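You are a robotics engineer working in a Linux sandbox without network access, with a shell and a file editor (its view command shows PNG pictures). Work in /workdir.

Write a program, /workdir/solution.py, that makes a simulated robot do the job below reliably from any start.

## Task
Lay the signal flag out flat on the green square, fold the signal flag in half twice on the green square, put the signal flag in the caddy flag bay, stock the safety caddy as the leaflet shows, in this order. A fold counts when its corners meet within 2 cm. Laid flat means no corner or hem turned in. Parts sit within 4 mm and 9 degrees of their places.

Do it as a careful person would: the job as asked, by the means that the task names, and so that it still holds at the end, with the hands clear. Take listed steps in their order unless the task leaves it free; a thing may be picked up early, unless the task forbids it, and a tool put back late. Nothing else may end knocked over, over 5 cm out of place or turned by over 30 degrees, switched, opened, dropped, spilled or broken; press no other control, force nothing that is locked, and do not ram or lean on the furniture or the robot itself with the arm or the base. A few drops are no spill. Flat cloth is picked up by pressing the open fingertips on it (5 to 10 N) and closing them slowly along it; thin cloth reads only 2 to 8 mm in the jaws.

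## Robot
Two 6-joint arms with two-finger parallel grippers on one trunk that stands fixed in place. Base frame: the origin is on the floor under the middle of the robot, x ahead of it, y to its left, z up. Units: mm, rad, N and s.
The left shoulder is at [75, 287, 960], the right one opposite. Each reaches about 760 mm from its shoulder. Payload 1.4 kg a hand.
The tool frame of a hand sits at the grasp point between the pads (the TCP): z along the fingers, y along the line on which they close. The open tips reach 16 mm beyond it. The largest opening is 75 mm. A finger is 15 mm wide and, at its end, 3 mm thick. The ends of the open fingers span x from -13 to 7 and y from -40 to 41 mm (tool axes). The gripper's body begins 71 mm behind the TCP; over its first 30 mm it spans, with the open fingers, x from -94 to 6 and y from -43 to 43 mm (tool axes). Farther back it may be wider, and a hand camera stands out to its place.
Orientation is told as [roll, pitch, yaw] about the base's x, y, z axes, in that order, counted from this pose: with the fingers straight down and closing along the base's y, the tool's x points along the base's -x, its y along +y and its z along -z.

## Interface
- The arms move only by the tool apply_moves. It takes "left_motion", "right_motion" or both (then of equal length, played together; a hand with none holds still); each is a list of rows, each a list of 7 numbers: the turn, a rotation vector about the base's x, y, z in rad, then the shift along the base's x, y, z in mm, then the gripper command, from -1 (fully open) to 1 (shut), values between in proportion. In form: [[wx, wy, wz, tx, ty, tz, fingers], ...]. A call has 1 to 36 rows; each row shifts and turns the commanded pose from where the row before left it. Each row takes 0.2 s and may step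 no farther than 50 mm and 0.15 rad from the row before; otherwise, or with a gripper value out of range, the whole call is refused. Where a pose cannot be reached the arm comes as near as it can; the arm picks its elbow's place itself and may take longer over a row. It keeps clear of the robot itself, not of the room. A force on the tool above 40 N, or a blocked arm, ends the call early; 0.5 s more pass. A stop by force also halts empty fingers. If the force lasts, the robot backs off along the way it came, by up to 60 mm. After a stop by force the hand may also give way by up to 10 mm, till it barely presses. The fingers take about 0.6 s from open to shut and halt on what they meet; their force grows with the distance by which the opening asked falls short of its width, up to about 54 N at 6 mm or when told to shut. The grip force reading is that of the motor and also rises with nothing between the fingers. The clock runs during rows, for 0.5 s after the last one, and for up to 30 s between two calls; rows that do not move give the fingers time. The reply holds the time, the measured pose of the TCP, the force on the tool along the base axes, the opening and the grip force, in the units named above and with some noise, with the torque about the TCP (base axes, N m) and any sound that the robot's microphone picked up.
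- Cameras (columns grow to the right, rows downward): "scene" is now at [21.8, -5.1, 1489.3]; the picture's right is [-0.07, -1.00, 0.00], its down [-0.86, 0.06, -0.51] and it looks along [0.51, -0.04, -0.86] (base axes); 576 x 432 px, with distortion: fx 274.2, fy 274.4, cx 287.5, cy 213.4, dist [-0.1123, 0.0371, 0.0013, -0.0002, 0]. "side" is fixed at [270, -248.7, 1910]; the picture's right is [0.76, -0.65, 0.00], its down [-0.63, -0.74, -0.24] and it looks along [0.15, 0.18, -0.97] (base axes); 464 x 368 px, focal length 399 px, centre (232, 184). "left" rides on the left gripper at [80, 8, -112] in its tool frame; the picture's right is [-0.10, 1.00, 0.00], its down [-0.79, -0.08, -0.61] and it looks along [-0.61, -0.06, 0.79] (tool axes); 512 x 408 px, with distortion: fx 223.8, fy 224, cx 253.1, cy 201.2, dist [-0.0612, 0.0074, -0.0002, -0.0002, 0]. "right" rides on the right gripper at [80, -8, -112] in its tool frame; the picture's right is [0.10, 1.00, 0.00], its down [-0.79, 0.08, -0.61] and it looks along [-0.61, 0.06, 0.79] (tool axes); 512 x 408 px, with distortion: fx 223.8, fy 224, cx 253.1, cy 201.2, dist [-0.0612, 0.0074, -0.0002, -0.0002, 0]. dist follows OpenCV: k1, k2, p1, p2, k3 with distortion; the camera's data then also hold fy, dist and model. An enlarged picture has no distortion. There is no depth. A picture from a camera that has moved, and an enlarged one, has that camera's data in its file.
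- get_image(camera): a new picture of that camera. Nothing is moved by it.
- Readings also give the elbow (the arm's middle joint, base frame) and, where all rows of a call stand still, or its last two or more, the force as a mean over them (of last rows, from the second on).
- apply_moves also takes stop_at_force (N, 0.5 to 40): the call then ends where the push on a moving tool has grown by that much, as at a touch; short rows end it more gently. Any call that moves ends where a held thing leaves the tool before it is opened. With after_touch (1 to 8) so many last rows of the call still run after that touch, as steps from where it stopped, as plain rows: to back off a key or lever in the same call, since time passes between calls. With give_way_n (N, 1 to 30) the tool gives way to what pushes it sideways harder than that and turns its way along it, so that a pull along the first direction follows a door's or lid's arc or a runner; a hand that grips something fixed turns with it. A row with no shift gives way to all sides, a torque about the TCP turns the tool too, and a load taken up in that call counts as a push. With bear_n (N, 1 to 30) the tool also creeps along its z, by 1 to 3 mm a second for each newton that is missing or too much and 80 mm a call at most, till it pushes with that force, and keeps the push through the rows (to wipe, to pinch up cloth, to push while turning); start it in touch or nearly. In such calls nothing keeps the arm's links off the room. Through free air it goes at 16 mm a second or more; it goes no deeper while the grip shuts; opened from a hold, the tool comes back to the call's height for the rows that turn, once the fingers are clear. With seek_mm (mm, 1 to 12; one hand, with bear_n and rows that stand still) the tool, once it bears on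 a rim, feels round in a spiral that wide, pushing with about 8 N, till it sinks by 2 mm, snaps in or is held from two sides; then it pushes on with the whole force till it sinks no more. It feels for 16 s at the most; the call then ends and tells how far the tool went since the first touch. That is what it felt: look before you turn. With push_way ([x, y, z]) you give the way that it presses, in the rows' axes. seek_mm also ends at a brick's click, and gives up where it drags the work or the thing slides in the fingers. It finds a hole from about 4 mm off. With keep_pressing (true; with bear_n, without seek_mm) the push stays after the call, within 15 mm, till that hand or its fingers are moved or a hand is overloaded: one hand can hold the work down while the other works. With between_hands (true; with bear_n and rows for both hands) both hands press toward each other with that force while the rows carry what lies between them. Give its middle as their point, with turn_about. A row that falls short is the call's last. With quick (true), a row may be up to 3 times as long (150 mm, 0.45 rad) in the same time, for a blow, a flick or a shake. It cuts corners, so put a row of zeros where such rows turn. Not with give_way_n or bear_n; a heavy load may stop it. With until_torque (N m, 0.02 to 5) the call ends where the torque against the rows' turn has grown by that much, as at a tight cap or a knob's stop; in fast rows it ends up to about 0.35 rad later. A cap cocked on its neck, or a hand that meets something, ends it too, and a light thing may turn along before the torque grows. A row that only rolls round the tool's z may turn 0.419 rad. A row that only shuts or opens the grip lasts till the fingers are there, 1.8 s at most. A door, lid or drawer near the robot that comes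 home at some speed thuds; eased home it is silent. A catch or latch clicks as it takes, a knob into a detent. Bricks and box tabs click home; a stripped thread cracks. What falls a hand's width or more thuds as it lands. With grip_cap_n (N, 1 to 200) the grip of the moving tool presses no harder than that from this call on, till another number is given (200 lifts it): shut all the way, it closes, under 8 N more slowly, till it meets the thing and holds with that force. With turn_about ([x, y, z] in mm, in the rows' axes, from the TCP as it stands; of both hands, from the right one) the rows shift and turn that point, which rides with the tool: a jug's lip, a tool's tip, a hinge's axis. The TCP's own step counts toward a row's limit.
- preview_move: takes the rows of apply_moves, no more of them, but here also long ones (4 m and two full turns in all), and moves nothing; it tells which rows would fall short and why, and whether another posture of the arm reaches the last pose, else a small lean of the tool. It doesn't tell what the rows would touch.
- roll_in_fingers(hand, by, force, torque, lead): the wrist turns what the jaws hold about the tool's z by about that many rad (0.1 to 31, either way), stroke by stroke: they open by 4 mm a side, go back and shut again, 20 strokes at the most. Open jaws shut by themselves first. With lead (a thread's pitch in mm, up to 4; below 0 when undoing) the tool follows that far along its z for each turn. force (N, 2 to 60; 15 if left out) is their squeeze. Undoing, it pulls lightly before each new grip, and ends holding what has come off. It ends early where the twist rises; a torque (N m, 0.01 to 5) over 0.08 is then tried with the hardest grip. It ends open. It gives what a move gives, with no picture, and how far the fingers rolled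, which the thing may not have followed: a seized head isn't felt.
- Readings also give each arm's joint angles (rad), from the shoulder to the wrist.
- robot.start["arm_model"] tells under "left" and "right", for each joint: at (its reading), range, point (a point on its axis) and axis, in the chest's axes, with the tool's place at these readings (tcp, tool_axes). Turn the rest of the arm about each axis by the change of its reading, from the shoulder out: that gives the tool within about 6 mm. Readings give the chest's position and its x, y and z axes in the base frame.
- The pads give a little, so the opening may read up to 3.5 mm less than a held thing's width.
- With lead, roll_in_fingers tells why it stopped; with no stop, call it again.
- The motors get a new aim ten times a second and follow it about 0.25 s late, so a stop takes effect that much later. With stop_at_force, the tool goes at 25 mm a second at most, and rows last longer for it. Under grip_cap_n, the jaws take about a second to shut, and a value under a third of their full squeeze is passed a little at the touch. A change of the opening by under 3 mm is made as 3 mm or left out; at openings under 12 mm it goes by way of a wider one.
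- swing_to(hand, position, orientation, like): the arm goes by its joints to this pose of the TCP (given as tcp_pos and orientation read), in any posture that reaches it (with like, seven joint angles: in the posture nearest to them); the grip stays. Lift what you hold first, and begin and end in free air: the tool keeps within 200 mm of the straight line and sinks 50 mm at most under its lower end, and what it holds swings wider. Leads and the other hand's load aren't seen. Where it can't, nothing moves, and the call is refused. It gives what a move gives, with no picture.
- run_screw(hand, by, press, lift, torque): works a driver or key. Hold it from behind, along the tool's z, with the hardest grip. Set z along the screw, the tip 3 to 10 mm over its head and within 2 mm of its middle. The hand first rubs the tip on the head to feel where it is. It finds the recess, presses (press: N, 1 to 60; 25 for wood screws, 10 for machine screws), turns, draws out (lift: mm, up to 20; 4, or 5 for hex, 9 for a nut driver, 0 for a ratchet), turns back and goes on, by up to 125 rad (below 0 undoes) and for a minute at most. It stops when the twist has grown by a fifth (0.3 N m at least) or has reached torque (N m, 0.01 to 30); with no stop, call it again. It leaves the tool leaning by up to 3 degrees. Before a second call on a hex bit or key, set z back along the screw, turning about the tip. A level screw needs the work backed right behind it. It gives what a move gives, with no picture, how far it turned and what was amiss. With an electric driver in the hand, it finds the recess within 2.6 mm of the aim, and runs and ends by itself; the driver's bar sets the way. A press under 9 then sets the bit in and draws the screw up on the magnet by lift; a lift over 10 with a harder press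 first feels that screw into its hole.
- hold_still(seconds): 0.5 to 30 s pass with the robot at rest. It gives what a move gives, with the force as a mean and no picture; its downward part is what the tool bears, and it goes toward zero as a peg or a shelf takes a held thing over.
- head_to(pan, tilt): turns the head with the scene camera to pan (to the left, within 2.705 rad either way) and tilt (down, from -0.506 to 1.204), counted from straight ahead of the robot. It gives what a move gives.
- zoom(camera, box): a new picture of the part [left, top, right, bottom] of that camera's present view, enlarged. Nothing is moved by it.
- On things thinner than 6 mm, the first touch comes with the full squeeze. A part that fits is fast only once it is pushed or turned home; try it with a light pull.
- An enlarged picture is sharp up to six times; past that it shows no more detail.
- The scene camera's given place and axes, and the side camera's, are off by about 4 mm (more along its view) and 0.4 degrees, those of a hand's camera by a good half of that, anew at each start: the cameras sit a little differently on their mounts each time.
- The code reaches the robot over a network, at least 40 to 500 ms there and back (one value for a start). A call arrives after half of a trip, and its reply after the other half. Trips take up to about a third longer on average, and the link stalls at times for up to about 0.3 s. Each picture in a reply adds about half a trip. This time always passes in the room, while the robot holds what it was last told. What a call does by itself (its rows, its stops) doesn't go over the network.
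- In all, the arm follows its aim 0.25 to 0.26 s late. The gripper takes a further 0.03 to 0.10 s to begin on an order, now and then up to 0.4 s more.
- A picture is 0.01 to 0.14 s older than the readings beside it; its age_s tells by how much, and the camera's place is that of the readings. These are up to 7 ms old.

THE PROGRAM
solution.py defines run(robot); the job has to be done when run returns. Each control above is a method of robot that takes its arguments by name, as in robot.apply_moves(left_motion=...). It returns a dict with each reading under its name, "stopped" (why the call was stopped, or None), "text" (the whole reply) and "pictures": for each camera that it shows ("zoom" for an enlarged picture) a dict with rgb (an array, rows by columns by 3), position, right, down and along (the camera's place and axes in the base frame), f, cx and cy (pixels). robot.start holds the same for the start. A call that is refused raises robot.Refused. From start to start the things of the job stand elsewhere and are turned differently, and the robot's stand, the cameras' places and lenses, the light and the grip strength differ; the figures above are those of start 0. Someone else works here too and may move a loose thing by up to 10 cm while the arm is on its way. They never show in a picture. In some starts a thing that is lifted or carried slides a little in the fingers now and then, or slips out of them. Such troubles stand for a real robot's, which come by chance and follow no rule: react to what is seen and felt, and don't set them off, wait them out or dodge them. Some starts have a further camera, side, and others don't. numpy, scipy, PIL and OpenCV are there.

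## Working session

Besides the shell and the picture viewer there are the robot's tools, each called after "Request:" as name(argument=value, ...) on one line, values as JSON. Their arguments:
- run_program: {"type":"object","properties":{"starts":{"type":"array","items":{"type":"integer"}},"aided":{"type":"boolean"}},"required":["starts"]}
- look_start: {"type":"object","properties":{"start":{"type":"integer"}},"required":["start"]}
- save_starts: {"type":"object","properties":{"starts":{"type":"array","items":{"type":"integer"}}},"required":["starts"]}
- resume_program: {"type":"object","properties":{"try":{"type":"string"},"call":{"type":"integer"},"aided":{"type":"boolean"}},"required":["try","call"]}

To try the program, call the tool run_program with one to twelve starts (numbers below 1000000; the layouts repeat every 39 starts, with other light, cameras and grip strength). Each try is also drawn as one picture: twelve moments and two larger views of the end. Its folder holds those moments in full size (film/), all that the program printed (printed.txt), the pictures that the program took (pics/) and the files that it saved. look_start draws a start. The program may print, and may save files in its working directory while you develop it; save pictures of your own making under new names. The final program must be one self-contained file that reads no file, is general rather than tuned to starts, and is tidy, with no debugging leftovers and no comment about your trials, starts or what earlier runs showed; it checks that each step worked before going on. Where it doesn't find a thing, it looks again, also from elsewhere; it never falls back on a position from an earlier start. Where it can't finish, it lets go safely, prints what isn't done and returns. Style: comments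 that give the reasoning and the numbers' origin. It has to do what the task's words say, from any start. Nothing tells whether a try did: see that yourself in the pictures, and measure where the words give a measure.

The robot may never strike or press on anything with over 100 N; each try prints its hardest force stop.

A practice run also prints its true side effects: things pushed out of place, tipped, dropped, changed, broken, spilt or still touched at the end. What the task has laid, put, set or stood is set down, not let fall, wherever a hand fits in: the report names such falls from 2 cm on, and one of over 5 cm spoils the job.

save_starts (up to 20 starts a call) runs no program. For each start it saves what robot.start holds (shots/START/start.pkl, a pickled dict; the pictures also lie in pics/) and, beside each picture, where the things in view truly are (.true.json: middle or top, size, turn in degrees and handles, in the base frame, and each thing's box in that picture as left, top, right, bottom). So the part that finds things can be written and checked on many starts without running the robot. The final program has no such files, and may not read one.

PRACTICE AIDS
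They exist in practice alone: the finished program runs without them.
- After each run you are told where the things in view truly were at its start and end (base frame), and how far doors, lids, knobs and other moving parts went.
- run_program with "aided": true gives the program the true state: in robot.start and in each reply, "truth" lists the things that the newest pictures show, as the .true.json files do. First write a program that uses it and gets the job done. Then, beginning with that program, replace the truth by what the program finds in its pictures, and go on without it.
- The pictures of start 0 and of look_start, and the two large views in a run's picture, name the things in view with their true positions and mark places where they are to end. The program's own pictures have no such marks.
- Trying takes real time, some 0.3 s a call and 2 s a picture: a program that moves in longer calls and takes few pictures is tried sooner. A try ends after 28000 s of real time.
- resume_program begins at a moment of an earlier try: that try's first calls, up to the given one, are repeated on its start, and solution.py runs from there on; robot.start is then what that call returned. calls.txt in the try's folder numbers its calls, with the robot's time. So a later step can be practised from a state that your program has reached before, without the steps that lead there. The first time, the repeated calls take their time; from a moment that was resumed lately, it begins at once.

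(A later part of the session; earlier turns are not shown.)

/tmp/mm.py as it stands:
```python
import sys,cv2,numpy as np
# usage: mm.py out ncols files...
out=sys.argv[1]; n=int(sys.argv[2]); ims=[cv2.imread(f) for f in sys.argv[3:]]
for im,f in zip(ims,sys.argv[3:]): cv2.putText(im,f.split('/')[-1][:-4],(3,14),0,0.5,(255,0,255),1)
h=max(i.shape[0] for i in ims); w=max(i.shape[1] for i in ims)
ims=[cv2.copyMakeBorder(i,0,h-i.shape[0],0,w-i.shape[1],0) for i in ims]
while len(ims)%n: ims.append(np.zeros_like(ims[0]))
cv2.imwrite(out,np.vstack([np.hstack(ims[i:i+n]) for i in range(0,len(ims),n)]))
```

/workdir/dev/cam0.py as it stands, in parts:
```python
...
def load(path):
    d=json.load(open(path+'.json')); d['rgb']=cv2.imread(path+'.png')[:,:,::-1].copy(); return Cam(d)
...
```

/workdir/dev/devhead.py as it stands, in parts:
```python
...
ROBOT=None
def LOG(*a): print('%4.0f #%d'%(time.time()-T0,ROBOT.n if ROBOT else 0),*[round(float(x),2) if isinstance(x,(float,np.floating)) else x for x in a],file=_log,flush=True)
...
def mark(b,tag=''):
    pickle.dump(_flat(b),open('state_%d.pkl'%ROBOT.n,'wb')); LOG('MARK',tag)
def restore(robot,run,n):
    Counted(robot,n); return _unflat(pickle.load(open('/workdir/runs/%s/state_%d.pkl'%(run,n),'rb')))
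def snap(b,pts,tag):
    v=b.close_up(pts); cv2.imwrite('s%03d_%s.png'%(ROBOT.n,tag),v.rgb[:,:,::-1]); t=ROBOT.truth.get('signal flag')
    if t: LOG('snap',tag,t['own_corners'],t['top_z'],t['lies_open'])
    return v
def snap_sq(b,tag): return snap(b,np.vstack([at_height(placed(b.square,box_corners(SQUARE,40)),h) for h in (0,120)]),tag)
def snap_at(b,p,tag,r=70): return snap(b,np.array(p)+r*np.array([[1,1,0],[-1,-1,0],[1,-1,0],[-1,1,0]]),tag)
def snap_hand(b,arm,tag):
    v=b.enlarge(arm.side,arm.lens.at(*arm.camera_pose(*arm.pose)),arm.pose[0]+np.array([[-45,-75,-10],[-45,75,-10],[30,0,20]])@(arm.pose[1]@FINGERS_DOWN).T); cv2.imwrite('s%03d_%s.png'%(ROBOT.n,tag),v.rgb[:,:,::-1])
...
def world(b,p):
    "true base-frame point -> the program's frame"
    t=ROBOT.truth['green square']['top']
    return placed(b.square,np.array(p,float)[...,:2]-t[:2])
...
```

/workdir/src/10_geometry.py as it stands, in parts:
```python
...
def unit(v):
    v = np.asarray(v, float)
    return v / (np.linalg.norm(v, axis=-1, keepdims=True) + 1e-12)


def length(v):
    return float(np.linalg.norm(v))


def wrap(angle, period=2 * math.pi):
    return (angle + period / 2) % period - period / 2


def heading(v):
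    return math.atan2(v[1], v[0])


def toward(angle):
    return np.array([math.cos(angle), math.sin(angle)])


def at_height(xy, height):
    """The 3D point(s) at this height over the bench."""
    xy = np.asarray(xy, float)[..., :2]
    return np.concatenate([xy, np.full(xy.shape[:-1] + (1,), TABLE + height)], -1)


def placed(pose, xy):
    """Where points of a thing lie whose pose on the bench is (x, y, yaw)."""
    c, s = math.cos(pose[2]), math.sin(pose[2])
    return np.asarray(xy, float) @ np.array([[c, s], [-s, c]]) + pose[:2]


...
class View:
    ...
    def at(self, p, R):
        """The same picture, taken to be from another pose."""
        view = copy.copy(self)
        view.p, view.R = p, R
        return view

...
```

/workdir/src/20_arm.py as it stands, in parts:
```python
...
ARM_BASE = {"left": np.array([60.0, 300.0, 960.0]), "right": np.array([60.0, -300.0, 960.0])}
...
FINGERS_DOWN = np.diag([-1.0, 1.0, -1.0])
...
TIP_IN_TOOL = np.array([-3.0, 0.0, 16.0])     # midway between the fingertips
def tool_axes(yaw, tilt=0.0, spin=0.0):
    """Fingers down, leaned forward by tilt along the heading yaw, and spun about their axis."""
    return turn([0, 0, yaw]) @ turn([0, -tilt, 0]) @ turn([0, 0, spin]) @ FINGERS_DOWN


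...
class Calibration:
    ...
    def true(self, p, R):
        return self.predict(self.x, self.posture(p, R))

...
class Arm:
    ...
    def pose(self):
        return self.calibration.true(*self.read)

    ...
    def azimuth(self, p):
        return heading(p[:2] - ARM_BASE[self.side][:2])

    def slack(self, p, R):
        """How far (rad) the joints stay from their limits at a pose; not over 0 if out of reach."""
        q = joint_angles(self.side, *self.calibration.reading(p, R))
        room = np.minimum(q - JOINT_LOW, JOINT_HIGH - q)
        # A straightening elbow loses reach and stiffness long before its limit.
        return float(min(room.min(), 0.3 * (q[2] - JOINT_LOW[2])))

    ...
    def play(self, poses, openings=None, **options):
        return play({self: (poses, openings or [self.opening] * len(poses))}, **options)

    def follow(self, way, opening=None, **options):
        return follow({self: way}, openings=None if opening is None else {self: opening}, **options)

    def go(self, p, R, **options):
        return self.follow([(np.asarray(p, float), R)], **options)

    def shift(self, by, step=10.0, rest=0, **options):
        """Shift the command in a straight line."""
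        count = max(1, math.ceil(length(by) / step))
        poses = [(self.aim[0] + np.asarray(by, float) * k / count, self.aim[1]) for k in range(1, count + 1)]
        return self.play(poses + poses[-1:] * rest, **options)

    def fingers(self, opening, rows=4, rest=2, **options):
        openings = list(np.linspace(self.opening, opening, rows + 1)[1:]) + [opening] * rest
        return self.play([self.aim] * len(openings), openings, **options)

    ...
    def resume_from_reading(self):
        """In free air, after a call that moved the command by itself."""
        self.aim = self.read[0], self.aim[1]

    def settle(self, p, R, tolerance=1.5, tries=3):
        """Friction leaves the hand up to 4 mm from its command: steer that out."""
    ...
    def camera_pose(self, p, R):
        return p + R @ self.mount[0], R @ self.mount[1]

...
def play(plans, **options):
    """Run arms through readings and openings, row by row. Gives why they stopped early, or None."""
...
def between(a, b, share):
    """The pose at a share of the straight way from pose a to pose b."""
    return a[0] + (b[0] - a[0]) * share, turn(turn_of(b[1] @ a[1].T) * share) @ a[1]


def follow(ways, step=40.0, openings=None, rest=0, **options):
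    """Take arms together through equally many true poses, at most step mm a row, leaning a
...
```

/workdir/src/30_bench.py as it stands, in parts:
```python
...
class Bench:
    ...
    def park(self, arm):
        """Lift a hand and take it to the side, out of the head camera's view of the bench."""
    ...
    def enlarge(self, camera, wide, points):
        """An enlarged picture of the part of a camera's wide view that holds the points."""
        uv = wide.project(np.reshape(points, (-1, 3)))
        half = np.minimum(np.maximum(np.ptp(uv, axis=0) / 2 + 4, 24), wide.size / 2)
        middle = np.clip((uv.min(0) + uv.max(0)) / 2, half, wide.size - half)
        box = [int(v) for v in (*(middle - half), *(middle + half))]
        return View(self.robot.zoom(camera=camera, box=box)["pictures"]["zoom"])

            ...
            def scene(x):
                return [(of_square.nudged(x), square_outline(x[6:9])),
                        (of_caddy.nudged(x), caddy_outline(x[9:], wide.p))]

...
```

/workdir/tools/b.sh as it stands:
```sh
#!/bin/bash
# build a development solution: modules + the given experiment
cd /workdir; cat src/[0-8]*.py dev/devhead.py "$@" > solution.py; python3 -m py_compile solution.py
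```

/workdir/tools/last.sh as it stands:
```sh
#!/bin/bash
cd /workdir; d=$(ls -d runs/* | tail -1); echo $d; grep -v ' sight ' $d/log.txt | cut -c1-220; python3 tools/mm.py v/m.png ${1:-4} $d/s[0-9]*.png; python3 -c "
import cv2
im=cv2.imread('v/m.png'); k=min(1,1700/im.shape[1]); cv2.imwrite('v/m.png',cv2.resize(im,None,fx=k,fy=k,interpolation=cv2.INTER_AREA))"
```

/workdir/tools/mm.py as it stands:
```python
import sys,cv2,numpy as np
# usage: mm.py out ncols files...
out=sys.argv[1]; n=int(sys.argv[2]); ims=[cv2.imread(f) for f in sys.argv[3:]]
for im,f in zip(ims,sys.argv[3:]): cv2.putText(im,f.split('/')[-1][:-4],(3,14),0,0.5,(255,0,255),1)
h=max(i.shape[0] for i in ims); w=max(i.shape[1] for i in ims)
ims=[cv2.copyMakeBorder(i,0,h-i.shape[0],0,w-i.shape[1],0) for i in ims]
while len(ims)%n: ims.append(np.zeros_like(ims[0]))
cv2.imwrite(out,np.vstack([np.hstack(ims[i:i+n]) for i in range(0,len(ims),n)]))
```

```bash
cd /workdir; ls runs runs/009_start0 | head -80; cat runs/009_start0/log.txt | cut -c1-200; cat dev/e5.py dev/e4.py; cat shots/0/pics/*scene.true.json | head -c 5000
```

```text
runs:
003_start0
004_start0
005_start0
006_start0
006_start16
007_start0
007_start16
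008_start0
009_start0

runs/009_start0:
calls.txt
film
film.png
log.txt
pics
printed.txt
s038_start.png
s039_B.png
s041_Bs.png
s099_plan.png
solution.py
state_38.pkl
trace.txt
  15 #9 sight left [428.44 107.86 979.9 ] 162 167 [ 0.97 -1.22 -0.94] [-12.37   1.13  -5.91] [1.07 0.41 0.6 ]
  17 #11 sight left [504.75  -3.82 937.66] 292 309 [ 0.96 -2.55  0.95] [-2.5   3.76 -2.08] [0.58 0.32 0.38]
  20 #13 sight left [333.24  19.05 888.97] 125 127 [ 0.57  0.33 -3.46] [-5.13 -3.75 -5.27] [0.93 0.54 2.  ]
  22 #15 sight left [326.14 345.61 899.69] 95 95 [0.07 0.04 0.2 ] [-3.44 -3.7  -3.11] [1.36 2.32 2.97]
  25 #17 sight left [540.13  64.51 871.25] 121 122 [-0.25  0.2  -0.54] [ 0.43  0.07 -1.88] [3.48 0.87 2.12]
  27 #19 sight left [ 438.11 -111.27  888.35] 279 301 [ 0.38 -0.35  0.02] [ 1.56 -5.21 -1.41] [0.26 0.29 0.22]
  31 #21 sight left [379.32 214.5  956.66] 180 184 [-0.29 -0.13  0.11] [-0.22 -0.04 -0.83] [0.42 0.42 0.23]
  36 #24 sight right [ 434.44 -203.71  994.5 ] 161 169 [-1.21 -1.8   0.99] [-1.03 10.41  3.14] [0.52 0.28 0.4 ]
  39 #26 sight right [ 534.99 -242.26  954.91] 33 49 [ 0.9   1.89 -9.81] [7.61 2.61 5.12] [4.54 5.49 2.73]
  41 #28 sight right [ 399.77 -139.44  902.25] 97 104 [ 1.69  1.03 -0.06] [-2.15  1.46 -2.63] [0.63 0.49 0.24]
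  44 #30 sight right [559.45 -99.15 916.63] 321 380 [ 0.16  1.4  -1.53] [-3.21 -1.26 -1.44] [0.28 0.12 0.14]
  47 #32 sight right [435.47  68.15 910.37] 219 242 [ 0.32 -0.62 -0.04] [ 0.99 -2.56  0.06] [0.38 0.24 0.21]
  49 #34 sight right [356.04 -13.62 888.99] 170 176 [-0.44  0.27 -0.32] [ 1.66 -2.28 -0.91] [0.26 0.5  0.55]
  52 #36 sight right [ 518.76 -134.66  871.46] 155 165 [0.09 0.31 0.11] [ 1.02 -0.94  0.31] [0.32 0.12 0.17]
  56 #38 snap start [[326.0, 320.0, 740.0], [334.0, 25.0, 740.0], [550.0, 239.0, 741.0], [629.0, 351.0, 740.0]] 769.0 0.74
  56 #38 MARK 
  56 #38 [318.54 320.88] [328.99  25.96] [543.21 241.75] [621.27 354.4 ]
  56 #39 snap B [[326.0, 320.0, 740.0], [334.0, 25.0, 740.0], [550.0, 239.0, 741.0], [629.0, 351.0, 740.0]] 769.0 0.74
def run(robot):
    b=start_up(robot); L=b.left; v=snap_sq(b,'start'); mark(b)
    A,B,C,D=world(b,ROBOT.truth['signal flag']['own_corners']); LOG(A,B,C,D)
    v=snap_at(b,at_height(B,0),'B',70); snap_side(b,at_height(B,0),'Bs',70)
    p=Plan(v,B-70,B+70,0,.3); cv2.imwrite('s099_plan.png',p.rgb[::-1,::-1,::-1])
def run(robot):
    b=start_up(robot); L=b.left; snap_sq(b,'start'); mark(b)
    A,B,C,D=world(b,ROBOT.truth['signal flag']['own_corners'])
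    e=unit(B-C); n=np.array([e[1],-e[0]]); n*=np.sign(n@(C-A)); n*=-1 if n[1]>0 else 1
    LOG(e,n)
    xy=C+e*110+n*20
    R=level_axes(L,xy,heading(e)); pinch(b,L,xy,R)
    u=unit(D-A); v=np.array([u[1],-u[0]])
    end=D+v*360-u*110
    for k in (.25,.5,.75,1):
        q=xy+(end-xy)*k; z=20+90*math.sin(math.pi*k)+(30 if k==1 else 0)
        s=L.go(tcp_for(at_height(q,z),R),R,step=15); LOG(tip_of(L),L.gap,s); snap_sq(b,'k%g'%k)
    L.fingers(50); snap_sq(b,'open'); b.park(L); snap_sq(b,'end'); mark(b)
{"time_s": 0.0, "things": [{"name": "signal flag", "centre": [485.0, 176.0, 743.0], "corners": [[355.0, 7.0, 756.0], [647.0, 133.0, 755.0], [629.0, 351.0, 740.0], [326.0, 320.0, 740.0]], "top_z": 769.0, "own_corners": [[326.0, 320.0, 740.0], [334.0, 25.0, 740.0], [550.0, 239.0, 741.0], [629.0, 351.0, 740.0]], "lies_open": 0.74, "box": [166, 176, 275, 265]}, {"name": "green square", "top": [485.0, 215.0, 740.0], "size": [440.0, 360.0], "yaw": -90.0}, {"name": "caddy flag bay", "top": [437.0, -135.0, 744.0], "size": [224.0, 184.0], "yaw": -90.0}, {"name": "signal horn", "centre": [485.0, -342.0, 804.0], "size": [47.0, 46.0, 128.0], "yaw": 43.0, "tilt": 0, "foot_top_z": [740.0, 868.0], "box": [370, 173, 396, 208]}, {"name": "flashlight", "centre": [572.0, -547.0, 797.0], "size": [42.0, 42.0, 114.0], "yaw": 57.0, "tilt": 0, "foot_top_z": [740.0, 854.0], "box": [421, 152, 448, 183]}, {"name": "spare plug tube", "centre": [487.0, -420.0, 790.0], "size": [27.0, 26.0, 100.0], "yaw": -137.0, "tilt": 0, "foot_top_z": [740.0, 840.0], "box": [395, 179, 415, 204]}, {"name": "shear pin tube", "centre": [365.0, -455.0, 775.0], "size": [23.0, 22.0, 70.0], "yaw": -53.0, "tilt": 0, "foot_top_z": [740.0, 810.0], "box": [417, 219, 434, 236]}, {"name": "large bung", "centre": [425.0, -474.0, 782.0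], "size": [41.0, 41.0, 85.0], "yaw": 18.0, "tilt": 0, "foot_top_z": [740.0, 825.0], "box": [414, 198, 436, 221]}, {"name": "medium bung", "centre": [553.0, -440.0, 776.0], "size": [31.0, 31.0, 72.0], "yaw": -125.0, "tilt": 0, "foot_top_z": [740.0, 812.0], "box": [394, 169, 409, 188]}, {"name": "small bung", "centre": [420.0, -359.0, 770.0], "size": [21.0, 21.0, 60.0], "yaw": -109.0, "tilt": 0, "foot_top_z": [740.0, 800.0], "box": [384, 208, 395, 220]}, {"name": "patch tub", "centre": [360.0, -324.0, 778.0], "size": [38.0, 37.0, 76.0], "yaw": -177.0, "tilt": 0, "foot_top_z": [740.0, 816.0], "box": [375, 220, 396, 243]}, {"name": "safety caddy", "centre": [500.0, -135.0, 760.0], "size": [234.0, 320.0, 40.0], "yaw": -90.0, "tilt": 0, "foot_top_z": [740.0, 780.0], "box": [275, 156, 363, 251]}]}
```

View /workdir/start0/pics/000_scene.png

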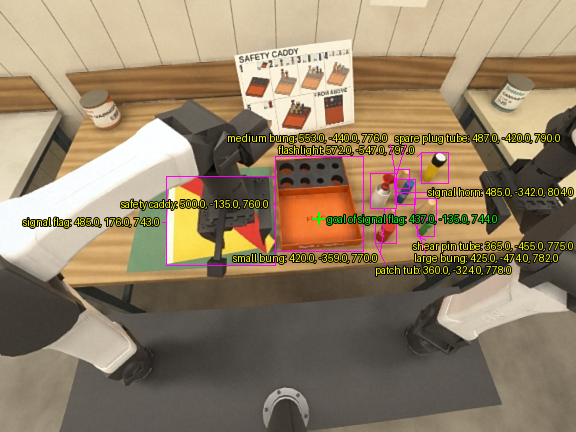

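View /workdir/runs/009_start0/s038_start.png

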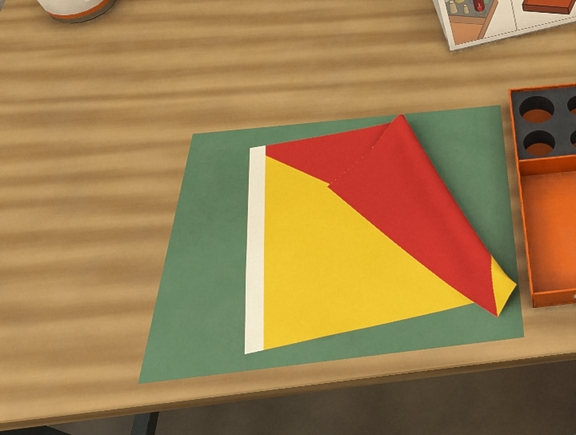

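```bash
cd /workdir; python3 - <<'E'
import json,glob,numpy as np
for s in range(39):
    f=glob.glob(f'shots/{s}/pics/*scene.true.json')[0]
    T={t['name']:t for t in json.load(open(f))['things']}
    fl=T['signal flag']; sq=np.array(T['green square']['top'][:2]); c=np.array(fl['own_corners'])
    print(s,sq,(c[:,:2]-sq).astype(int).tolist(),c[:,2],fl['top_z'],fl['lies_open'],[int(np.linalg.norm(c[i]-c[i-1])) for i in range(4)])
E
```

```text
0 [485. 215.] [[-159, 105], [-151, -190], [65, 24], [144, 136]] [740. 740. 741. 740.] 769.0 0.74 [304, 295, 304, 137]
1 [435. 265.] [[-91, 143], [-111, -154], [124, 41], [214, 144]] [740. 740. 741. 740.] 771.0 0.73 [305, 297, 305, 136]
2 [385.  65.] [[-121, 129], [-101, -166], [106, 57], [181, 172]] [740. 740. 741. 740.] 768.0 0.74 [305, 295, 304, 137]
3 [385. 165.] [[-134, 209], [-133, -87], [89, 122], [170, 232]] [740. 740. 741. 740.] 769.0 0.74 [304, 296, 304, 136]
4 [385. 215.] [[-139, 178], [-131, -118], [86, 96], [165, 207]] [740. 740. 741. 740.] 769.0 0.74 [305, 296, 304, 136]
5 [485. 165.] [[-78, 202], [-145, -85], [119, 67], [223, 156]] [740. 740. 741. 740.] 768.0 0.74 [304, 294, 304, 136]
6 [435. 115.] [[-133, 148], [-148, -148], [85, 48], [172, 153]] [740. 740. 741. 740.] 769.0 0.74 [305, 296, 304, 136]
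7 [485.  65.] [[-126, 198], [-173, -94], [80, 76], [178, 171]] [740. 740. 741. 740.] 769.0 0.73 [305, 295, 304, 136]
8 [435. 265.] [[-176, 105], [-137, -187], [57, 48], [122, 167]] [740. 740. 741. 740.] 768.0 0.74 [304, 294, 304, 135]
9 [435. 215.] [[-105, 162], [-114, -134], [115, 67], [200, 174]] [740. 740. 741. 740.] 768.0 0.74 [305, 296, 304, 136]
10 [435. 165.] [[-116, 210], [-117, -85], [106, 123], [189, 231]] [740. 740. 741. 740.] 769.0 0.73 [305, 295, 304, 136]
11 [385. 165.] [[-56, 180], [-119, -108], [144, 46], [246, 137]] [740. 740. 741. 740.] 768.0 0.74 [305, 294, 304, 136]
12 [385. 165.] [[-73, 175], [-138, -113], [125, 41], [229, 129]] [740. 740. 741. 740.] 769.0 0.74 [305, 295, 304, 136]
13 [385. 115.] [[-175, 116], [-155, -179], [53, 44], [127, 159]] [740. 740. 741. 740.] 769.0 0.74 [305, 295, 304, 136]
14 [385.  65.] [[-93, 168], [-112, -127], [123, 67], [212, 171]] [740. 740. 741. 740.] 769.0 0.74 [305, 295, 304, 136]
15 [385. 115.] [[-193, 193], [-167, -102], [35, 125], [108, 241]] [740. 740. 741. 740.] 769.0 0.74 [304, 296, 303, 137]
16 [535. 215.] [[-152, 106], [-44, -168], [86, 107], [123, 238]] [740. 740. 741. 740.] 769.0 0.74 [305, 294, 304, 136]
17 [485. 115.] [[-78, 161], [-107, -133], [135, 52], [227, 153]] [740. 740. 741. 740.] 768.0 0.74 [305, 295, 304, 136]
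18 [435. 265.] [[-175, 174], [-164, -121], [50, 96], [129, 208]] [740. 740. 741. 740.] 769.0 0.74 [305, 295, 304, 137]
19 [435. 165.] [[-199, 166], [-175, -128], [29, 98], [102, 213]] [740. 740. 741. 740.] 769.0 0.74 [304, 294, 304, 136]
20 [435. 265.] [[-141, 192], [-180, -101], [68, 76], [164, 173]] [740. 740. 741. 740.] 768.0 0.74 [305, 295, 304, 136]
21 [485. 215.] [[-140, 116], [-107, -178], [90, 55], [160, 172]] [740. 740. 741. 740.] 769.0 0.74 [305, 295, 305, 136]
22 [435.  65.] [[-196, 143], [-147, -149], [38, 93], [100, 215]] [740. 740. 741. 740.] 768.0 0.74 [304, 296, 304, 136]
23 [485. 115.] [[-107, 167], [-144, -126], [104, 52], [198, 151]] [740. 740. 741. 740.] 768.0 0.74 [305, 295, 305, 136]
24 [385. 215.] [[-102, 219], [-155, -71], [102, 93], [202, 186]] [740. 740. 741. 740.] 768.0 0.74 [305, 294, 304, 136]
25 [485. 215.] [[-172, 131], [-101, -156], [65, 100], [118, 226]] [740. 740. 741. 740.] 768.0 0.74 [305, 295, 305, 136]
26 [435. 115.] [[-139, 140], [-108, -154], [91, 76], [162, 193]] [740. 740. 741. 740.] 769.0 0.74 [305, 295, 304, 136]
27 [385. 165.] [[-101, 238], [-169, -50], [96, 102], [201, 189]] [740. 740. 741. 740.] 768.0 0.74 [305, 295, 305, 136]
28 [435. 165.] [[-121, 130], [-69, -161], [114, 82], [175, 205]] [740. 740. 741. 740.] 768.0 0.74 [305, 295, 304, 137]
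29 [435. 165.] [[-142, 157], [-104, -137], [91, 98], [157, 218]] [740. 740. 741. 740.] 768.0 0.74 [305, 296, 305, 136]
30 [385. 165.] [[-103, 178], [-154, -113], [101, 53], [200, 147]] [740. 740. 741. 740.] 768.0 0.74 [304, 295, 304, 136]
31 [435. 165.] [[-122, 168], [-92, -127], [108, 103], [178, 221]] [740. 740. 741. 740.] 769.0 0.74 [304, 296, 304, 137]
32 [385. 115.] [[-161, 178], [-160, -117], [64, 90], [143, 202]] [740. 740. 741. 740.] 768.0 0.74 [304, 295, 305, 137]
33 [435. 265.] [[-146, 176], [-139, -119], [78, 95], [158, 206]] [740. 740. 741. 740.] 769.0 0.74 [305, 295, 304, 136]
34 [385. 215.] [[-196, 153], [-140, -137], [40, 109], [98, 233]] [740. 740. 741. 740.] 768.0 0.74 [304, 295, 304, 136]
35 [435. 215.] [[-158, 122], [-83, -163], [79, 95], [130, 221]] [740. 740. 741. 740.] 769.0 0.74 [304, 294, 304, 135]
36 [435. 165.] [[-151, 101], [-109, -193], [82, 45], [148, 165]] [740. 740. 741. 740.] 768.0 0.74 [305, 296, 305, 136]
37 [385. 265.] [[-150, 124], [-115, -170], [82, 63], [149, 182]] [740. 740. 741. 740.] 768.0 0.74 [304, 296, 305, 136]
38 [435. 215.] [[-40, 253], [-148, -23], [135, 91], [251, 163]] [740. 740. 741. 740.] 769.0 0.74 [304, 296, 305, 136]
```

```bash
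cd /workdir; cat > dev/cloth.py <<'E'
def level_axes(arm,xy,closing,slack=.12,prefer=0):
    best=None
    for tilt in sorted(np.radians(np.arange(-45,46,5)),key=lambda t:abs(t-prefer)):
        for yaw in sorted((wrap(closing-math.pi/2),wrap(closing+math.pi/2)),key=lambda y:abs(wrap(y-arm.azimuth(xy)))):
            R=tool_axes(yaw,tilt)
            if arm.slack(tcp_for(at_height(xy,0),R),R)>slack and arm.slack(tcp_for(at_height(xy,60),R),R)>.03: return R
def tcp_for(tip,R): return tip-R@TIP_IN_TOOL
def tip_of(arm):
    p,R=arm.pose; return p+R@TIP_IN_TOOL
def over(arm,xy,R,opening,h=130):
    p,R0=arm.aimed; goal=tcp_for(at_height(xy,h),R); base=ARM_BASE[arm.side][:2]
    a0,a1=arm.azimuth(p),arm.azimuth(goal); way=[]
    for k in (.35,.7):
        out=(1-k)*length(p[:2]-base)+k*length(goal[:2]-base)
        way.append((np.r_[base+out*toward(a0+k*(a1-a0)),max(p[2],goal[2])],between((p,R0),(goal,R),k)[1]))
    arm.follow(way+[(goal,R)],step=48,opening=opening)
def pinch(b,arm,xy,R,opening=60,force=7,h=0,rows=10,pics=True,up=0):
    over(arm,xy,R,opening)
    p=tcp_for(at_height(xy,h+14),R); arm.go(p,R,step=25,rest=3); arm.settle(p,R,tolerance=2.5)
    arm.shift([0,0,-15-h],step=5)
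    arm.play([arm.aim]*6,bear_n=force,push_way=[0,0,-1]); LOG('down',tip_of(arm),arm.force,arm.torque)
    if pics: snap_hand(b,arm,'down')
    arm.fingers(0,rows=rows,rest=2,bear_n=force,push_way=[0,0,-1]); LOG('shut',tip_of(arm),arm.force,arm.gap)
    if pics: snap_hand(b,arm,'shut')
    s=arm.shift([0,0,25],step=6,rest=2); arm.resume_from_reading(); LOG('up',tip_of(arm),arm.force,arm.gap,s)
    if pics: snap_hand(b,arm,'up')
def both(b,lp,rp,RL,RR,step=25,**k):
    s=follow({b.left:[(tcp_for(p,RL),RL) for p in lp],b.right:[(tcp_for(p,RR),RR) for p in rp]},step=step,**k)
    LOG('both',b.left.tip,b.right.tip,b.left.gap,b.right.gap,b.left.force,b.right.force,s)
def corners(b): return world(b,ROBOT.truth['signal flag']['own_corners'])
E
cat > dev/e6.py <<'E'
def run(robot):
    b=restore(robot,'009_start0',38); L,R=b.left,b.right; snap_sq(b,'start')
    A,B,C,D=corners(b); u=unit(D-A); v=np.array([u[1],-u[0]])
    pa=A+14*u+22*v; pb=B+9*u
    RL=level_axes(L,pa,heading(v)); RR=level_axes(R,pb,heading(v))
    pinch(b,L,pa,RL,opening=36); pinch(b,R,pb,RR,opening=30); snap_sq(b,'held'); mark(b)
    G=lambda x,y,h:at_height(placed(b.square,(x,y)),h)
    w=165
    both(b,[G(-100,w-15,120)],[G(-100,-w+10,120)],RL,RR); snap_sq(b,'a')
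    both(b,[G(0,w,250),G(140,w,335)],[G(0,-w,250),G(140,-w,335)],RL,RR,rest=5); snap(b,[G(-200,250,0),G(200,-250,400),G(200,250,400),G(-200,-250,0)],'hang'); mark(b)
    both(b,[G(130,w,270),G(0,w,150)],[G(130,-w,270),G(0,-w,150)],RL,RR,step=20); snap_sq(b,'half')
    both(b,[G(-100,w,40),G(-140,w,8)],[G(-100,-w,40),G(-140,-w,8)],RL,RR,step=15,rest=2); snap_sq(b,'laid'); mark(b)
    play({a:([a.aim]*5,[10,20,30,40,40]) for a in (L,R)}); snap_sq(b,'open')
    b.park(L); b.park(R); snap_sq(b,'end'); mark(b)
E
tools/b.sh dev/cloth.py dev/e6.py
```

```text
(no output)
```

Request:
resume_program(try="009_start0", call=38, aided=true)

```text
start 0: the program ran to its end; ended at 134 s after 34 calls; force stops 0; side effects: none; picture: runs/010_start0/film.png
truly, at the start (base frame, mm): signal flag middle [485.0, 176.0, 743.0], its own corners [[326.0, 320.0, 740.0], [334.0, 25.0, 740.0], [550.0, 239.0, 741.0], [629.0, 351.0, 740.0]], 74% lying open; green square top [485.0, 215.0, 740.0], turned -90.0 degrees; caddy flag bay top [437.0, -135.0, 744.0], turned -90.0 degrees; signal horn middle [485.0, -342.0, 804.0], turned 43.0 degrees; flashlight middle [572.0, -547.0, 797.0], turned 57.0 degrees; spare plug tube middle [487.0, -420.0, 790.0], turned -137.0 degrees; shear pin tube middle [365.0, -455.0, 775.0], turned -53.0 degrees; large bung middle [425.0, -474.0, 782.0], turned 18.0 degrees; medium bung middle [553.0, -440.0, 776.0], turned -125.0 degrees; small bung middle [420.0, -359.0, 770.0], turned -109.0 degrees; patch tub middle [360.0, -324.0, 778.0], turned -177.0 degrees; safety caddy middle [500.0, -135.0, 760.0], turned -90.0 degrees
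truly, at the end (base frame, mm): signal flag middle [535.0, 96.0, 751.0], its own corners [[351.0, 92.0, 759.0], [461.0, -23.0, 785.0], [559.0, 174.0, 743.0], [563.0, 303.0, 740.0]], 59% lying open; green square top [485.0, 215.0, 740.0], turned -90.0 degrees; caddy flag bay top [437.0, -135.0, 744.0], turned -90.0 degrees; signal horn middle [485.0, -342.0, 804.0], turned 43.0 degrees; flashlight middle [572.0, -547.0, 797.0], turned 57.0 degrees; spare plug tube middle [487.0, -420.0, 790.0], turned -137.0 degrees; shear pin tube middle [365.0, -455.0, 775.0], turned -53.0 degrees; large bung middle [425.0, -474.0, 782.0], turned 18.0 degrees; medium bung middle [553.0, -440.0, 776.0], turned -125.0 degrees; small bung middle [420.0, -359.0, 770.0], turned -109.0 degrees; patch tub middle [360.0, -324.0, 778.0], turned -177.0 degrees
```

```bash
cd /workdir; tools/last.sh 4
```

```text
runs/010_start0
  37 #39 snap start [[326.0, 320.0, 740.0], [334.0, 25.0, 740.0], [550.0, 239.0, 741.0], [629.0, 351.0, 740.0]] 769.0 0.74
  46 #43 down [333.17 300.87 736.59] [-0.31  0.65  8.6 ] [-0.15 -0.14 -0.01]
  61 #45 shut [333.07 300.21 736.29] [0.2  0.07 8.37] 0.0
  67 #47 up [333.82 299.06 757.6 ] [ 0.24  0.27 -1.01] 0.0 None
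  83 #53 down [337.67  26.65 737.83] [-0.13 -1.54  7.81] [ 0.1  -0.04  0.03]
  95 #55 shut [337.06  30.96 737.57] [-0.34 -0.34  8.11] 1.4
 104 #57 up [336.62  27.78 753.49] [ 0.05  0.49 -1.33] 1.4 None
 108 #59 snap held [[320.0, 295.0, 740.0], [324.0, 34.0, 742.0], [539.0, 243.0, 743.0], [615.0, 354.0, 740.0]] 771.0 0.7
 108 #59 MARK 
 118 #60 both [383.16 366.29 859.76] [384.76  66.69 862.29] 0.0 1.4 [-2.  -1.6 -0.1] [-2.2 -1.8 -0.7] None
 120 #61 snap a [[320.0, 294.0, 740.0], [366.0, 65.0, 852.0], [538.0, 244.0, 742.0], [615.0, 354.0, 740.0]] 866.0 0.64
 137 #62 STOPPED stopped in row 12 (right hand): the held thing left the tool; the commanded pose is now the measured one
 137 #62 both [ 565.43  384.36 1043.17] [ 573.26   52.73 1049.28] 0.0 0.0 [2.8 1.6 0.9] [-3.2 -2.7 -1.4] stopped in row 12 (right hand): the held thing left the tool; the commanded pose is now the measured one
 138 #63 snap hang [[357.0, 92.0, 774.0], [461.0, -24.0, 785.0], [559.0, 174.0, 743.0], [562.0, 303.0, 740.0]] 800.0 0.58
 138 #63 MARK 
 141 #64 both [482.4  383.   895.49] [480.41  53.12 887.82] 0.0 0.0 [-1.5 -0.8 -0.2] [-2.  -2.6 -0.8] None
 142 #65 snap half [[357.0, 92.0, 774.0], [461.0, -24.0, 785.0], [559.0, 174.0, 743.0], [562.0, 303.0, 740.0]] 800.0 0.58
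 145 #66 both [335.73 380.02 749.65] [334.87  47.58 741.35] 0.0 0.0 [ 2.    0.12 -0.96] [ 2.54  2.23 -1.21] None
 146 #67 snap laid [[357.0, 92.0, 774.0], [461.0, -24.0, 785.0], [559.0, 174.0, 743.0], [562.0, 303.0, 740.0]] 800.0 0.58
 146 #67 MARK 
 150 #69 snap open [[356.0, 96.0, 772.0], [461.0, -23.0, 785.0], [559.0, 174.0, 743.0], [563.0, 303.0, 740.0]] 800.0 0.58
 163 #72 snap end [[351.0, 92.0, 759.0], [461.0, -23.0, 785.0], [559.0, 174.0, 743.0], [563.0, 303.0, 740.0]] 800.0 0.59
 163 #72 MARK 
```

View /workdir/v/m.png

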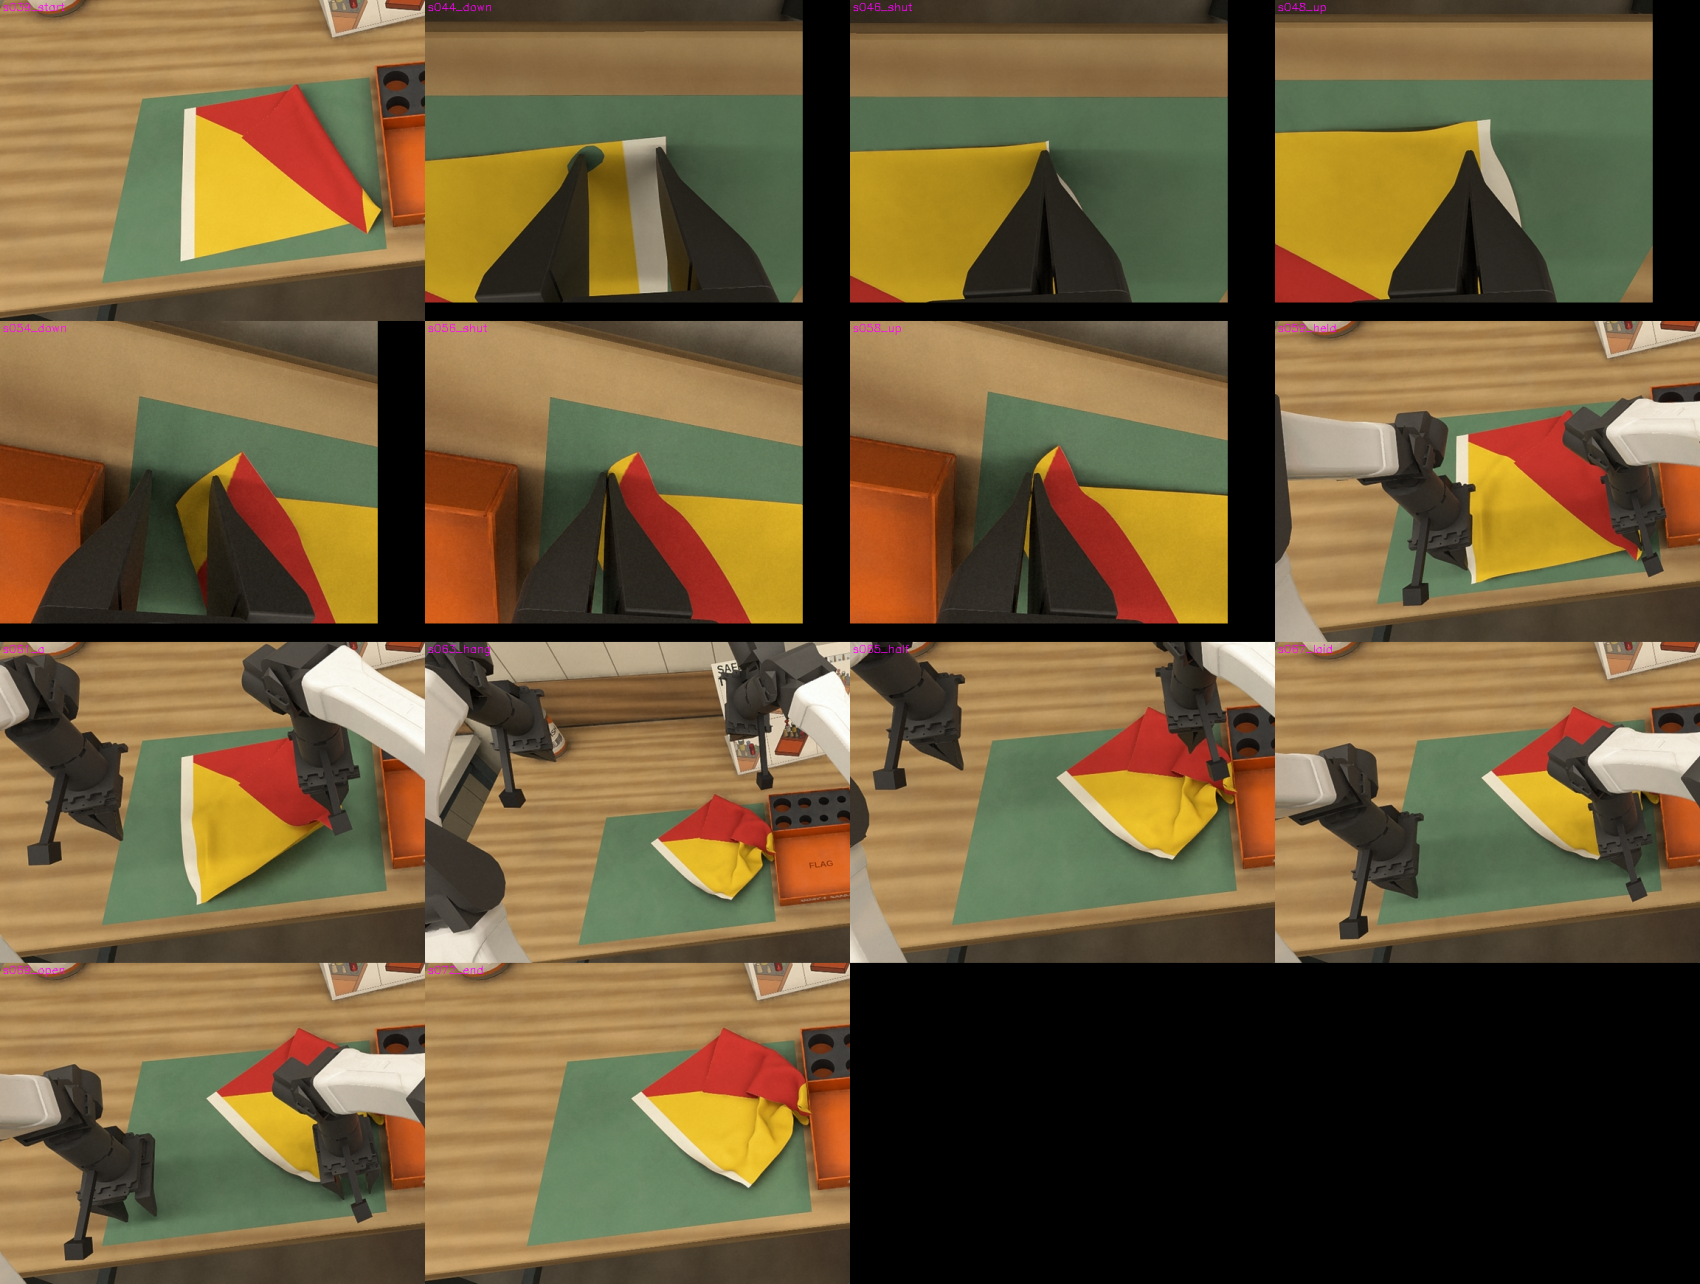

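```bash
cd /workdir; d=runs/010_start0; python3 - <<'E'
import cv2,numpy as np
d='runs/010_start0/'
a=cv2.imread(d+'s072_end.png'); print(a.shape)
b=cv2.imread(d+'s044_down.png'); print(b.shape)
c=cv2.imread(d+'s061_a.png')
ims=[cv2.resize(a[90:330,250:570],None,fx=2.5,fy=2.5,interpolation=cv2.INTER_CUBIC),cv2.resize(c[120:360,200:520],None,fx=2.5,fy=2.5,interpolation=cv2.INTER_CUBIC)]
cv2.imwrite('v/a.png',np.hstack(ims))
E
cat runs/010_start0/trace.txt | cut -c1-260 | head -30; ls runs/008_start0; cat runs/008_start0/log.txt | grep -v sight
```

```text
(435, 576, 3)
(410, 512, 3)
40 72.8 left 10 {} [337.3, 299.7, 893.5] [0.051, 0.117, 0.098] [-0.1, -0.4, 0.4] [0.08, 0.1, -0.07] 36.0 0.2 None []
41 75.2 left 8 {} [339.6, 298.6, 777.2] [0.049, 0.102, 0.096] [-0.9, -0.7, 1.8] [0.03, 0.03, -0.01] 36.0 0.1 None []
42 76.5 left 3 {} [337.9, 298.4, 762.1] [0.049, 0.105, 0.096] [0.2, 0.1, 0.3] [0.03, 0.05, -0.07] 36.0 0.0 None []
43 78.5 left 6 {'bear_n': 7, 'push_way': [0, 0, -1]} [337.4, 297.9, 759.1] [0.044, 0.107, 0.096] [1.2, 0.1, 7.3] [-0.15, -0.14, -0.01] 35.8 0.0 None []
45 83.5 left 12 {'bear_n': 7, 'push_way': [0, 0, -1]} [337.3, 297.3, 758.8] [0.04, 0.108, 0.098] [0.3, 0.7, 6.2] [-0.01, -0.11, 0.01] 0.0 41.7 None []
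47 86.0 left 7 {} [337.9, 296.2, 779.7] [0.04, 0.101, 0.094] [0.8, 1.2, -0.6] [-0.03, 0.0, -0.05] 0.0 41.3 None []
49 90.8 right 18 {} [339.5, 26.8, 893.2] [0.052, -0.009, 0.173] [-2.0, -2.1, -2.3] [-0.07, -0.02, 0.03] 30.4 0.0 None []
50 93.2 right 8 {} [338.2, 28.7, 777.9] [0.052, -0.007, 0.168] [-1.0, -0.5, 0.2] [-0.04, 0.05, 0.0] 30.4 0.0 None []
51 94.6 right 3 {} [337.6, 29.4, 775.3] [0.056, -0.011, 0.169] [-0.9, 0.7, 1.1] [-0.06, 0.03, 0.04] 30.4 0.1 None []
52 96.0 right 3 {} [337.0, 29.1, 761.3] [0.056, -0.011, 0.169] [0.0, 0.1, 1.3] [-0.03, 0.0, 0.03] 30.4 0.0 None []
53 98.0 right 6 {'bear_n': 7, 'push_way': [0, 0, -1]} [336.8, 29.8, 759.0] [0.063, -0.007, 0.167] [-0.4, -2.2, 8.3] [0.1, -0.04, 0.03] 30.2 0.0 None []
55 102.2 right 12 {'bear_n': 7, 'push_way': [0, 0, -1]} [336.4, 33.8, 758.9] [0.084, 0.0, 0.159] [2.1, 1.2, 10.1] [0.04, -0.04, 0.0] 1.4 54.5 None []
57 104.8 right 7 {} [336.0, 30.7, 774.7] [0.07, 0.004, 0.159] [0.7, 0.4, -2.0] [0.03, 0.0, 0.03] 1.4 54.2 None []
60 107.6 left 6 {} [388.3, 358.3, 881.0] [0.028, 0.082, 0.115] [-2.0, -1.6, -0.1] [-0.02, 0.01, 0.04] 0.0 41.1 None []
60 107.6 right 6 {} [385.0, 67.3, 883.7] [0.096, -0.047, 0.15] [-2.2, -1.8, -0.7] [0.08, -0.01, -0.02] 1.4 53.8 None []
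62 112.7 left 19 {} [567.4, 372.6, 1046.7] [0.061, -0.548, 0.08] [2.8, 1.6, 0.9] [-0.04, -0.01, 0.02] 0.0 41.3 stopped in row 12 (right hand): the held thing left the tool; the commanded pose is now the measured one []
62 112.7 right 19 {} [566.8, 41.6, 1068.4] [0.527, -0.784, -0.059] [-3.2, -2.7, -1.4] [0.03, -0.02, -0.02] 0.0 41.3 stopped in row 12 (right hand): the held thing left the tool; the commanded pose is now the measured one []
64 117.5 left 16 {} [487.0, 373.0, 914.1] [0.033, -0.038, 0.101] [-1.5, -0.8, -0.2] [0.01, -0.03, -0.03] 0.0 41.9 None []
64 117.5 right 16 {} [479.2, 49.0, 908.9] [0.227, -0.295, 0.149] [-2.0, -2.6, -0.8] [0.01, -0.01, 0.0] 0.0 41.2 None []
66 121.9 left 16 {} [340.1, 371.8, 771.4] [0.023, 0.074, 0.096] [2.0, 0.5, -0.4] [0.01, 0.02, 0.05] 0.0 41.5 None []
66 121.9 right 16 {} [334.4, 51.0, 762.7] [0.05, 0.021, 0.168] [2.8, 2.4, -1.5] [-0.01, 0.02, 0.04] 0.0 41.3 None []
68 124.3 left 5 {} [340.4, 372.0, 771.4] [0.023, 0.074, 0.096] [0.5, -0.4, -0.8] [-0.02, 0.03, 0.01] 40.0 0.0 None []
68 124.3 right 5 {} [335.1, 51.2, 762.7] [0.054, 0.018, 0.166] [3.4, 2.8, -1.5] [-0.02, 0.02, 0.04] 40.0 0.0 None []
70 128.5 left 15 {} [173.7, 575.5, 983.4] [0.044, -0.202, 1.25] [-0.1, -1.1, -0.3] [0.0, -0.03, -0.04] 40.0 0.1 None []
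71 133.9 right 23 {} [140.8, -609.8, 976.7] [0.003, -0.267, -1.231] [-0.8, 1.9, -1.4] [0.04, -0.01, -0.04] 40.0 0.1 None []
calls.txt
film
film.png
log.txt
pics
printed.txt
s022_start.png
s027_down.png
s029_shut.png
s031_up.png
s032_up.png
s034_k0.25.png
s036_k0.5.png
s038_k0.75.png
s040_k1.png
s042_open.png
s044_end.png
solution.py
state_22.pkl
state_44.pkl
trace.txt
  28 #22 snap start [[326.0, 320.0, 740.0], [334.0, 25.0, 740.0], [550.0, 239.0, 741.0], [629.0, 351.0, 740.0]] 769.0 0.74
  28 #22 MARK 
  28 #22 [-0.7  -0.71] [ 0.71 -0.7 ]
  35 #26 down [479.08 150.38 736.08] [-0.55 -0.16  6.16] [-0.12 -0.05  0.05]
  64 #28 shut [478.14 152.97 736.83] [ 1.41 -0.61  8.35] 1.9
  74 #30 up [479.8  151.88 762.96] [ 0.3  -0.24 -1.75] 1.9 None
  77 #32 snap up [[331.0, 316.0, 741.0], [366.0, 44.0, 740.0], [510.0, 223.0, 741.0], [621.0, 332.0, 740.0]] 799.0 0.61
  83 #33 [491.   133.51 792.91] 1.9 None
  85 #34 snap k0.25 [[353.0, 249.0, 740.0], [412.0, 50.0, 740.0], [523.0, 186.0, 767.0], [603.0, 310.0, 740.0]] 839.0 0.48
  91 #35 [481.74 134.08 792.88] 1.9 None
  93 #36 snap k0.5 [[365.0, 216.0, 740.0], [447.0, 58.0, 740.0], [529.0, 164.0, 788.0], [606.0, 280.0, 740.0]] 874.0 0.39
 100 #37 [492.61 124.71 797.05] 1.9 None
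 102 #38 snap k0.75 [[361.0, 206.0, 740.0], [448.0, 34.0, 741.0], [509.0, 175.0, 758.0], [613.0, 273.0, 740.0]] 835.0 0.37
 109 #39 [494.36 120.6  789.54] 1.9 None
 111 #40 snap k1 [[358.0, 200.0, 740.0], [441.0, 32.0, 761.0], [505.0, 185.0, 751.0], [615.0, 274.0, 740.0]] 811.0 0.38
 127 #42 snap open [[357.0, 199.0, 740.0], [441.0, 32.0, 758.0], [509.0, 187.0, 750.0], [615.0, 275.0, 740.0]] 809.0 0.38
 133 #44 snap end [[357.0, 199.0, 740.0], [441.0, 32.0, 758.0], [510.0, 188.0, 749.0], [616.0, 275.0, 740.0]] 809.0 0.38
 133 #44 MARK 
```

View /workdir/v/a.png

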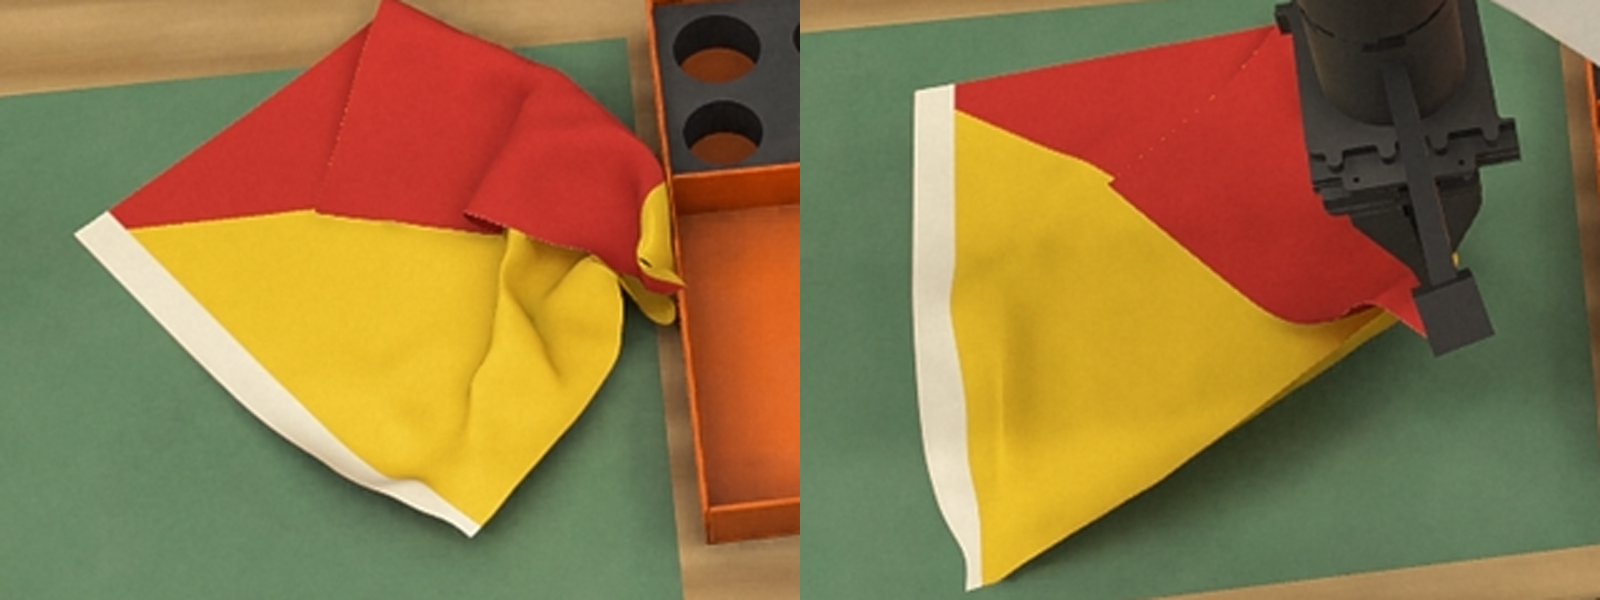

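```bash
cd /workdir; cat >> dev/cloth.py <<'E'
def snap_tips(b,arm,tag):
    v=b.enlarge(arm.side,arm.lens.at(*arm.camera_pose(*arm.pose)),arm.pose[0]+np.array([[-25,-48,-15],[-25,48,-15],[25,0,25]])@(arm.pose[1]@FINGERS_DOWN).T); cv2.imwrite('s%03d_%s.png'%(ROBOT.n,tag),v.rgb[:,:,::-1])
E
cat > dev/e7.py <<'E'
def run(robot):
    b=restore(robot,'009_start0',38); L,R=b.left,b.right; snap_sq(b,'start')
    A,B,C,D=corners(b); u=unit(D-A); v=np.array([u[1],-u[0]])
    xy=A+16*u+45*v; RL=level_axes(L,xy,heading(v)); arm=L
    over(arm,xy,RL,62)
    p=tcp_for(at_height(xy,14),RL); arm.go(p,RL,step=25,rest=3); arm.settle(p,RL,tolerance=2.5)
    arm.shift([0,0,-15],step=5); snap_tips(b,arm,'near')
    arm.play([arm.aim]*6,bear_n=6,push_way=[0,0,-1]); LOG('down',tip_of(arm),arm.force,arm.torque); snap_tips(b,arm,'down')
    for o in (45,28,14,6,0):
        arm.fingers(o,rows=3,rest=0,bear_n=6,push_way=[0,0,-1]); LOG('shut',o,tip_of(arm),arm.force,arm.gap); snap_tips(b,arm,'o%d'%o)
    s=arm.shift([0,0,35],step=6,rest=2); arm.resume_from_reading(); LOG('up',tip_of(arm),arm.force,arm.gap,s); snap_tips(b,arm,'up')
    s=arm.shift([0,0,60],step=15,rest=2); LOG('up',tip_of(arm),arm.force,arm.gap,s); snap_tips(b,arm,'up'); snap_at(b,tip_of(arm),'up',110)
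E
tools/b.sh dev/cloth.py dev/e7.py
```

```text
(no output)
```

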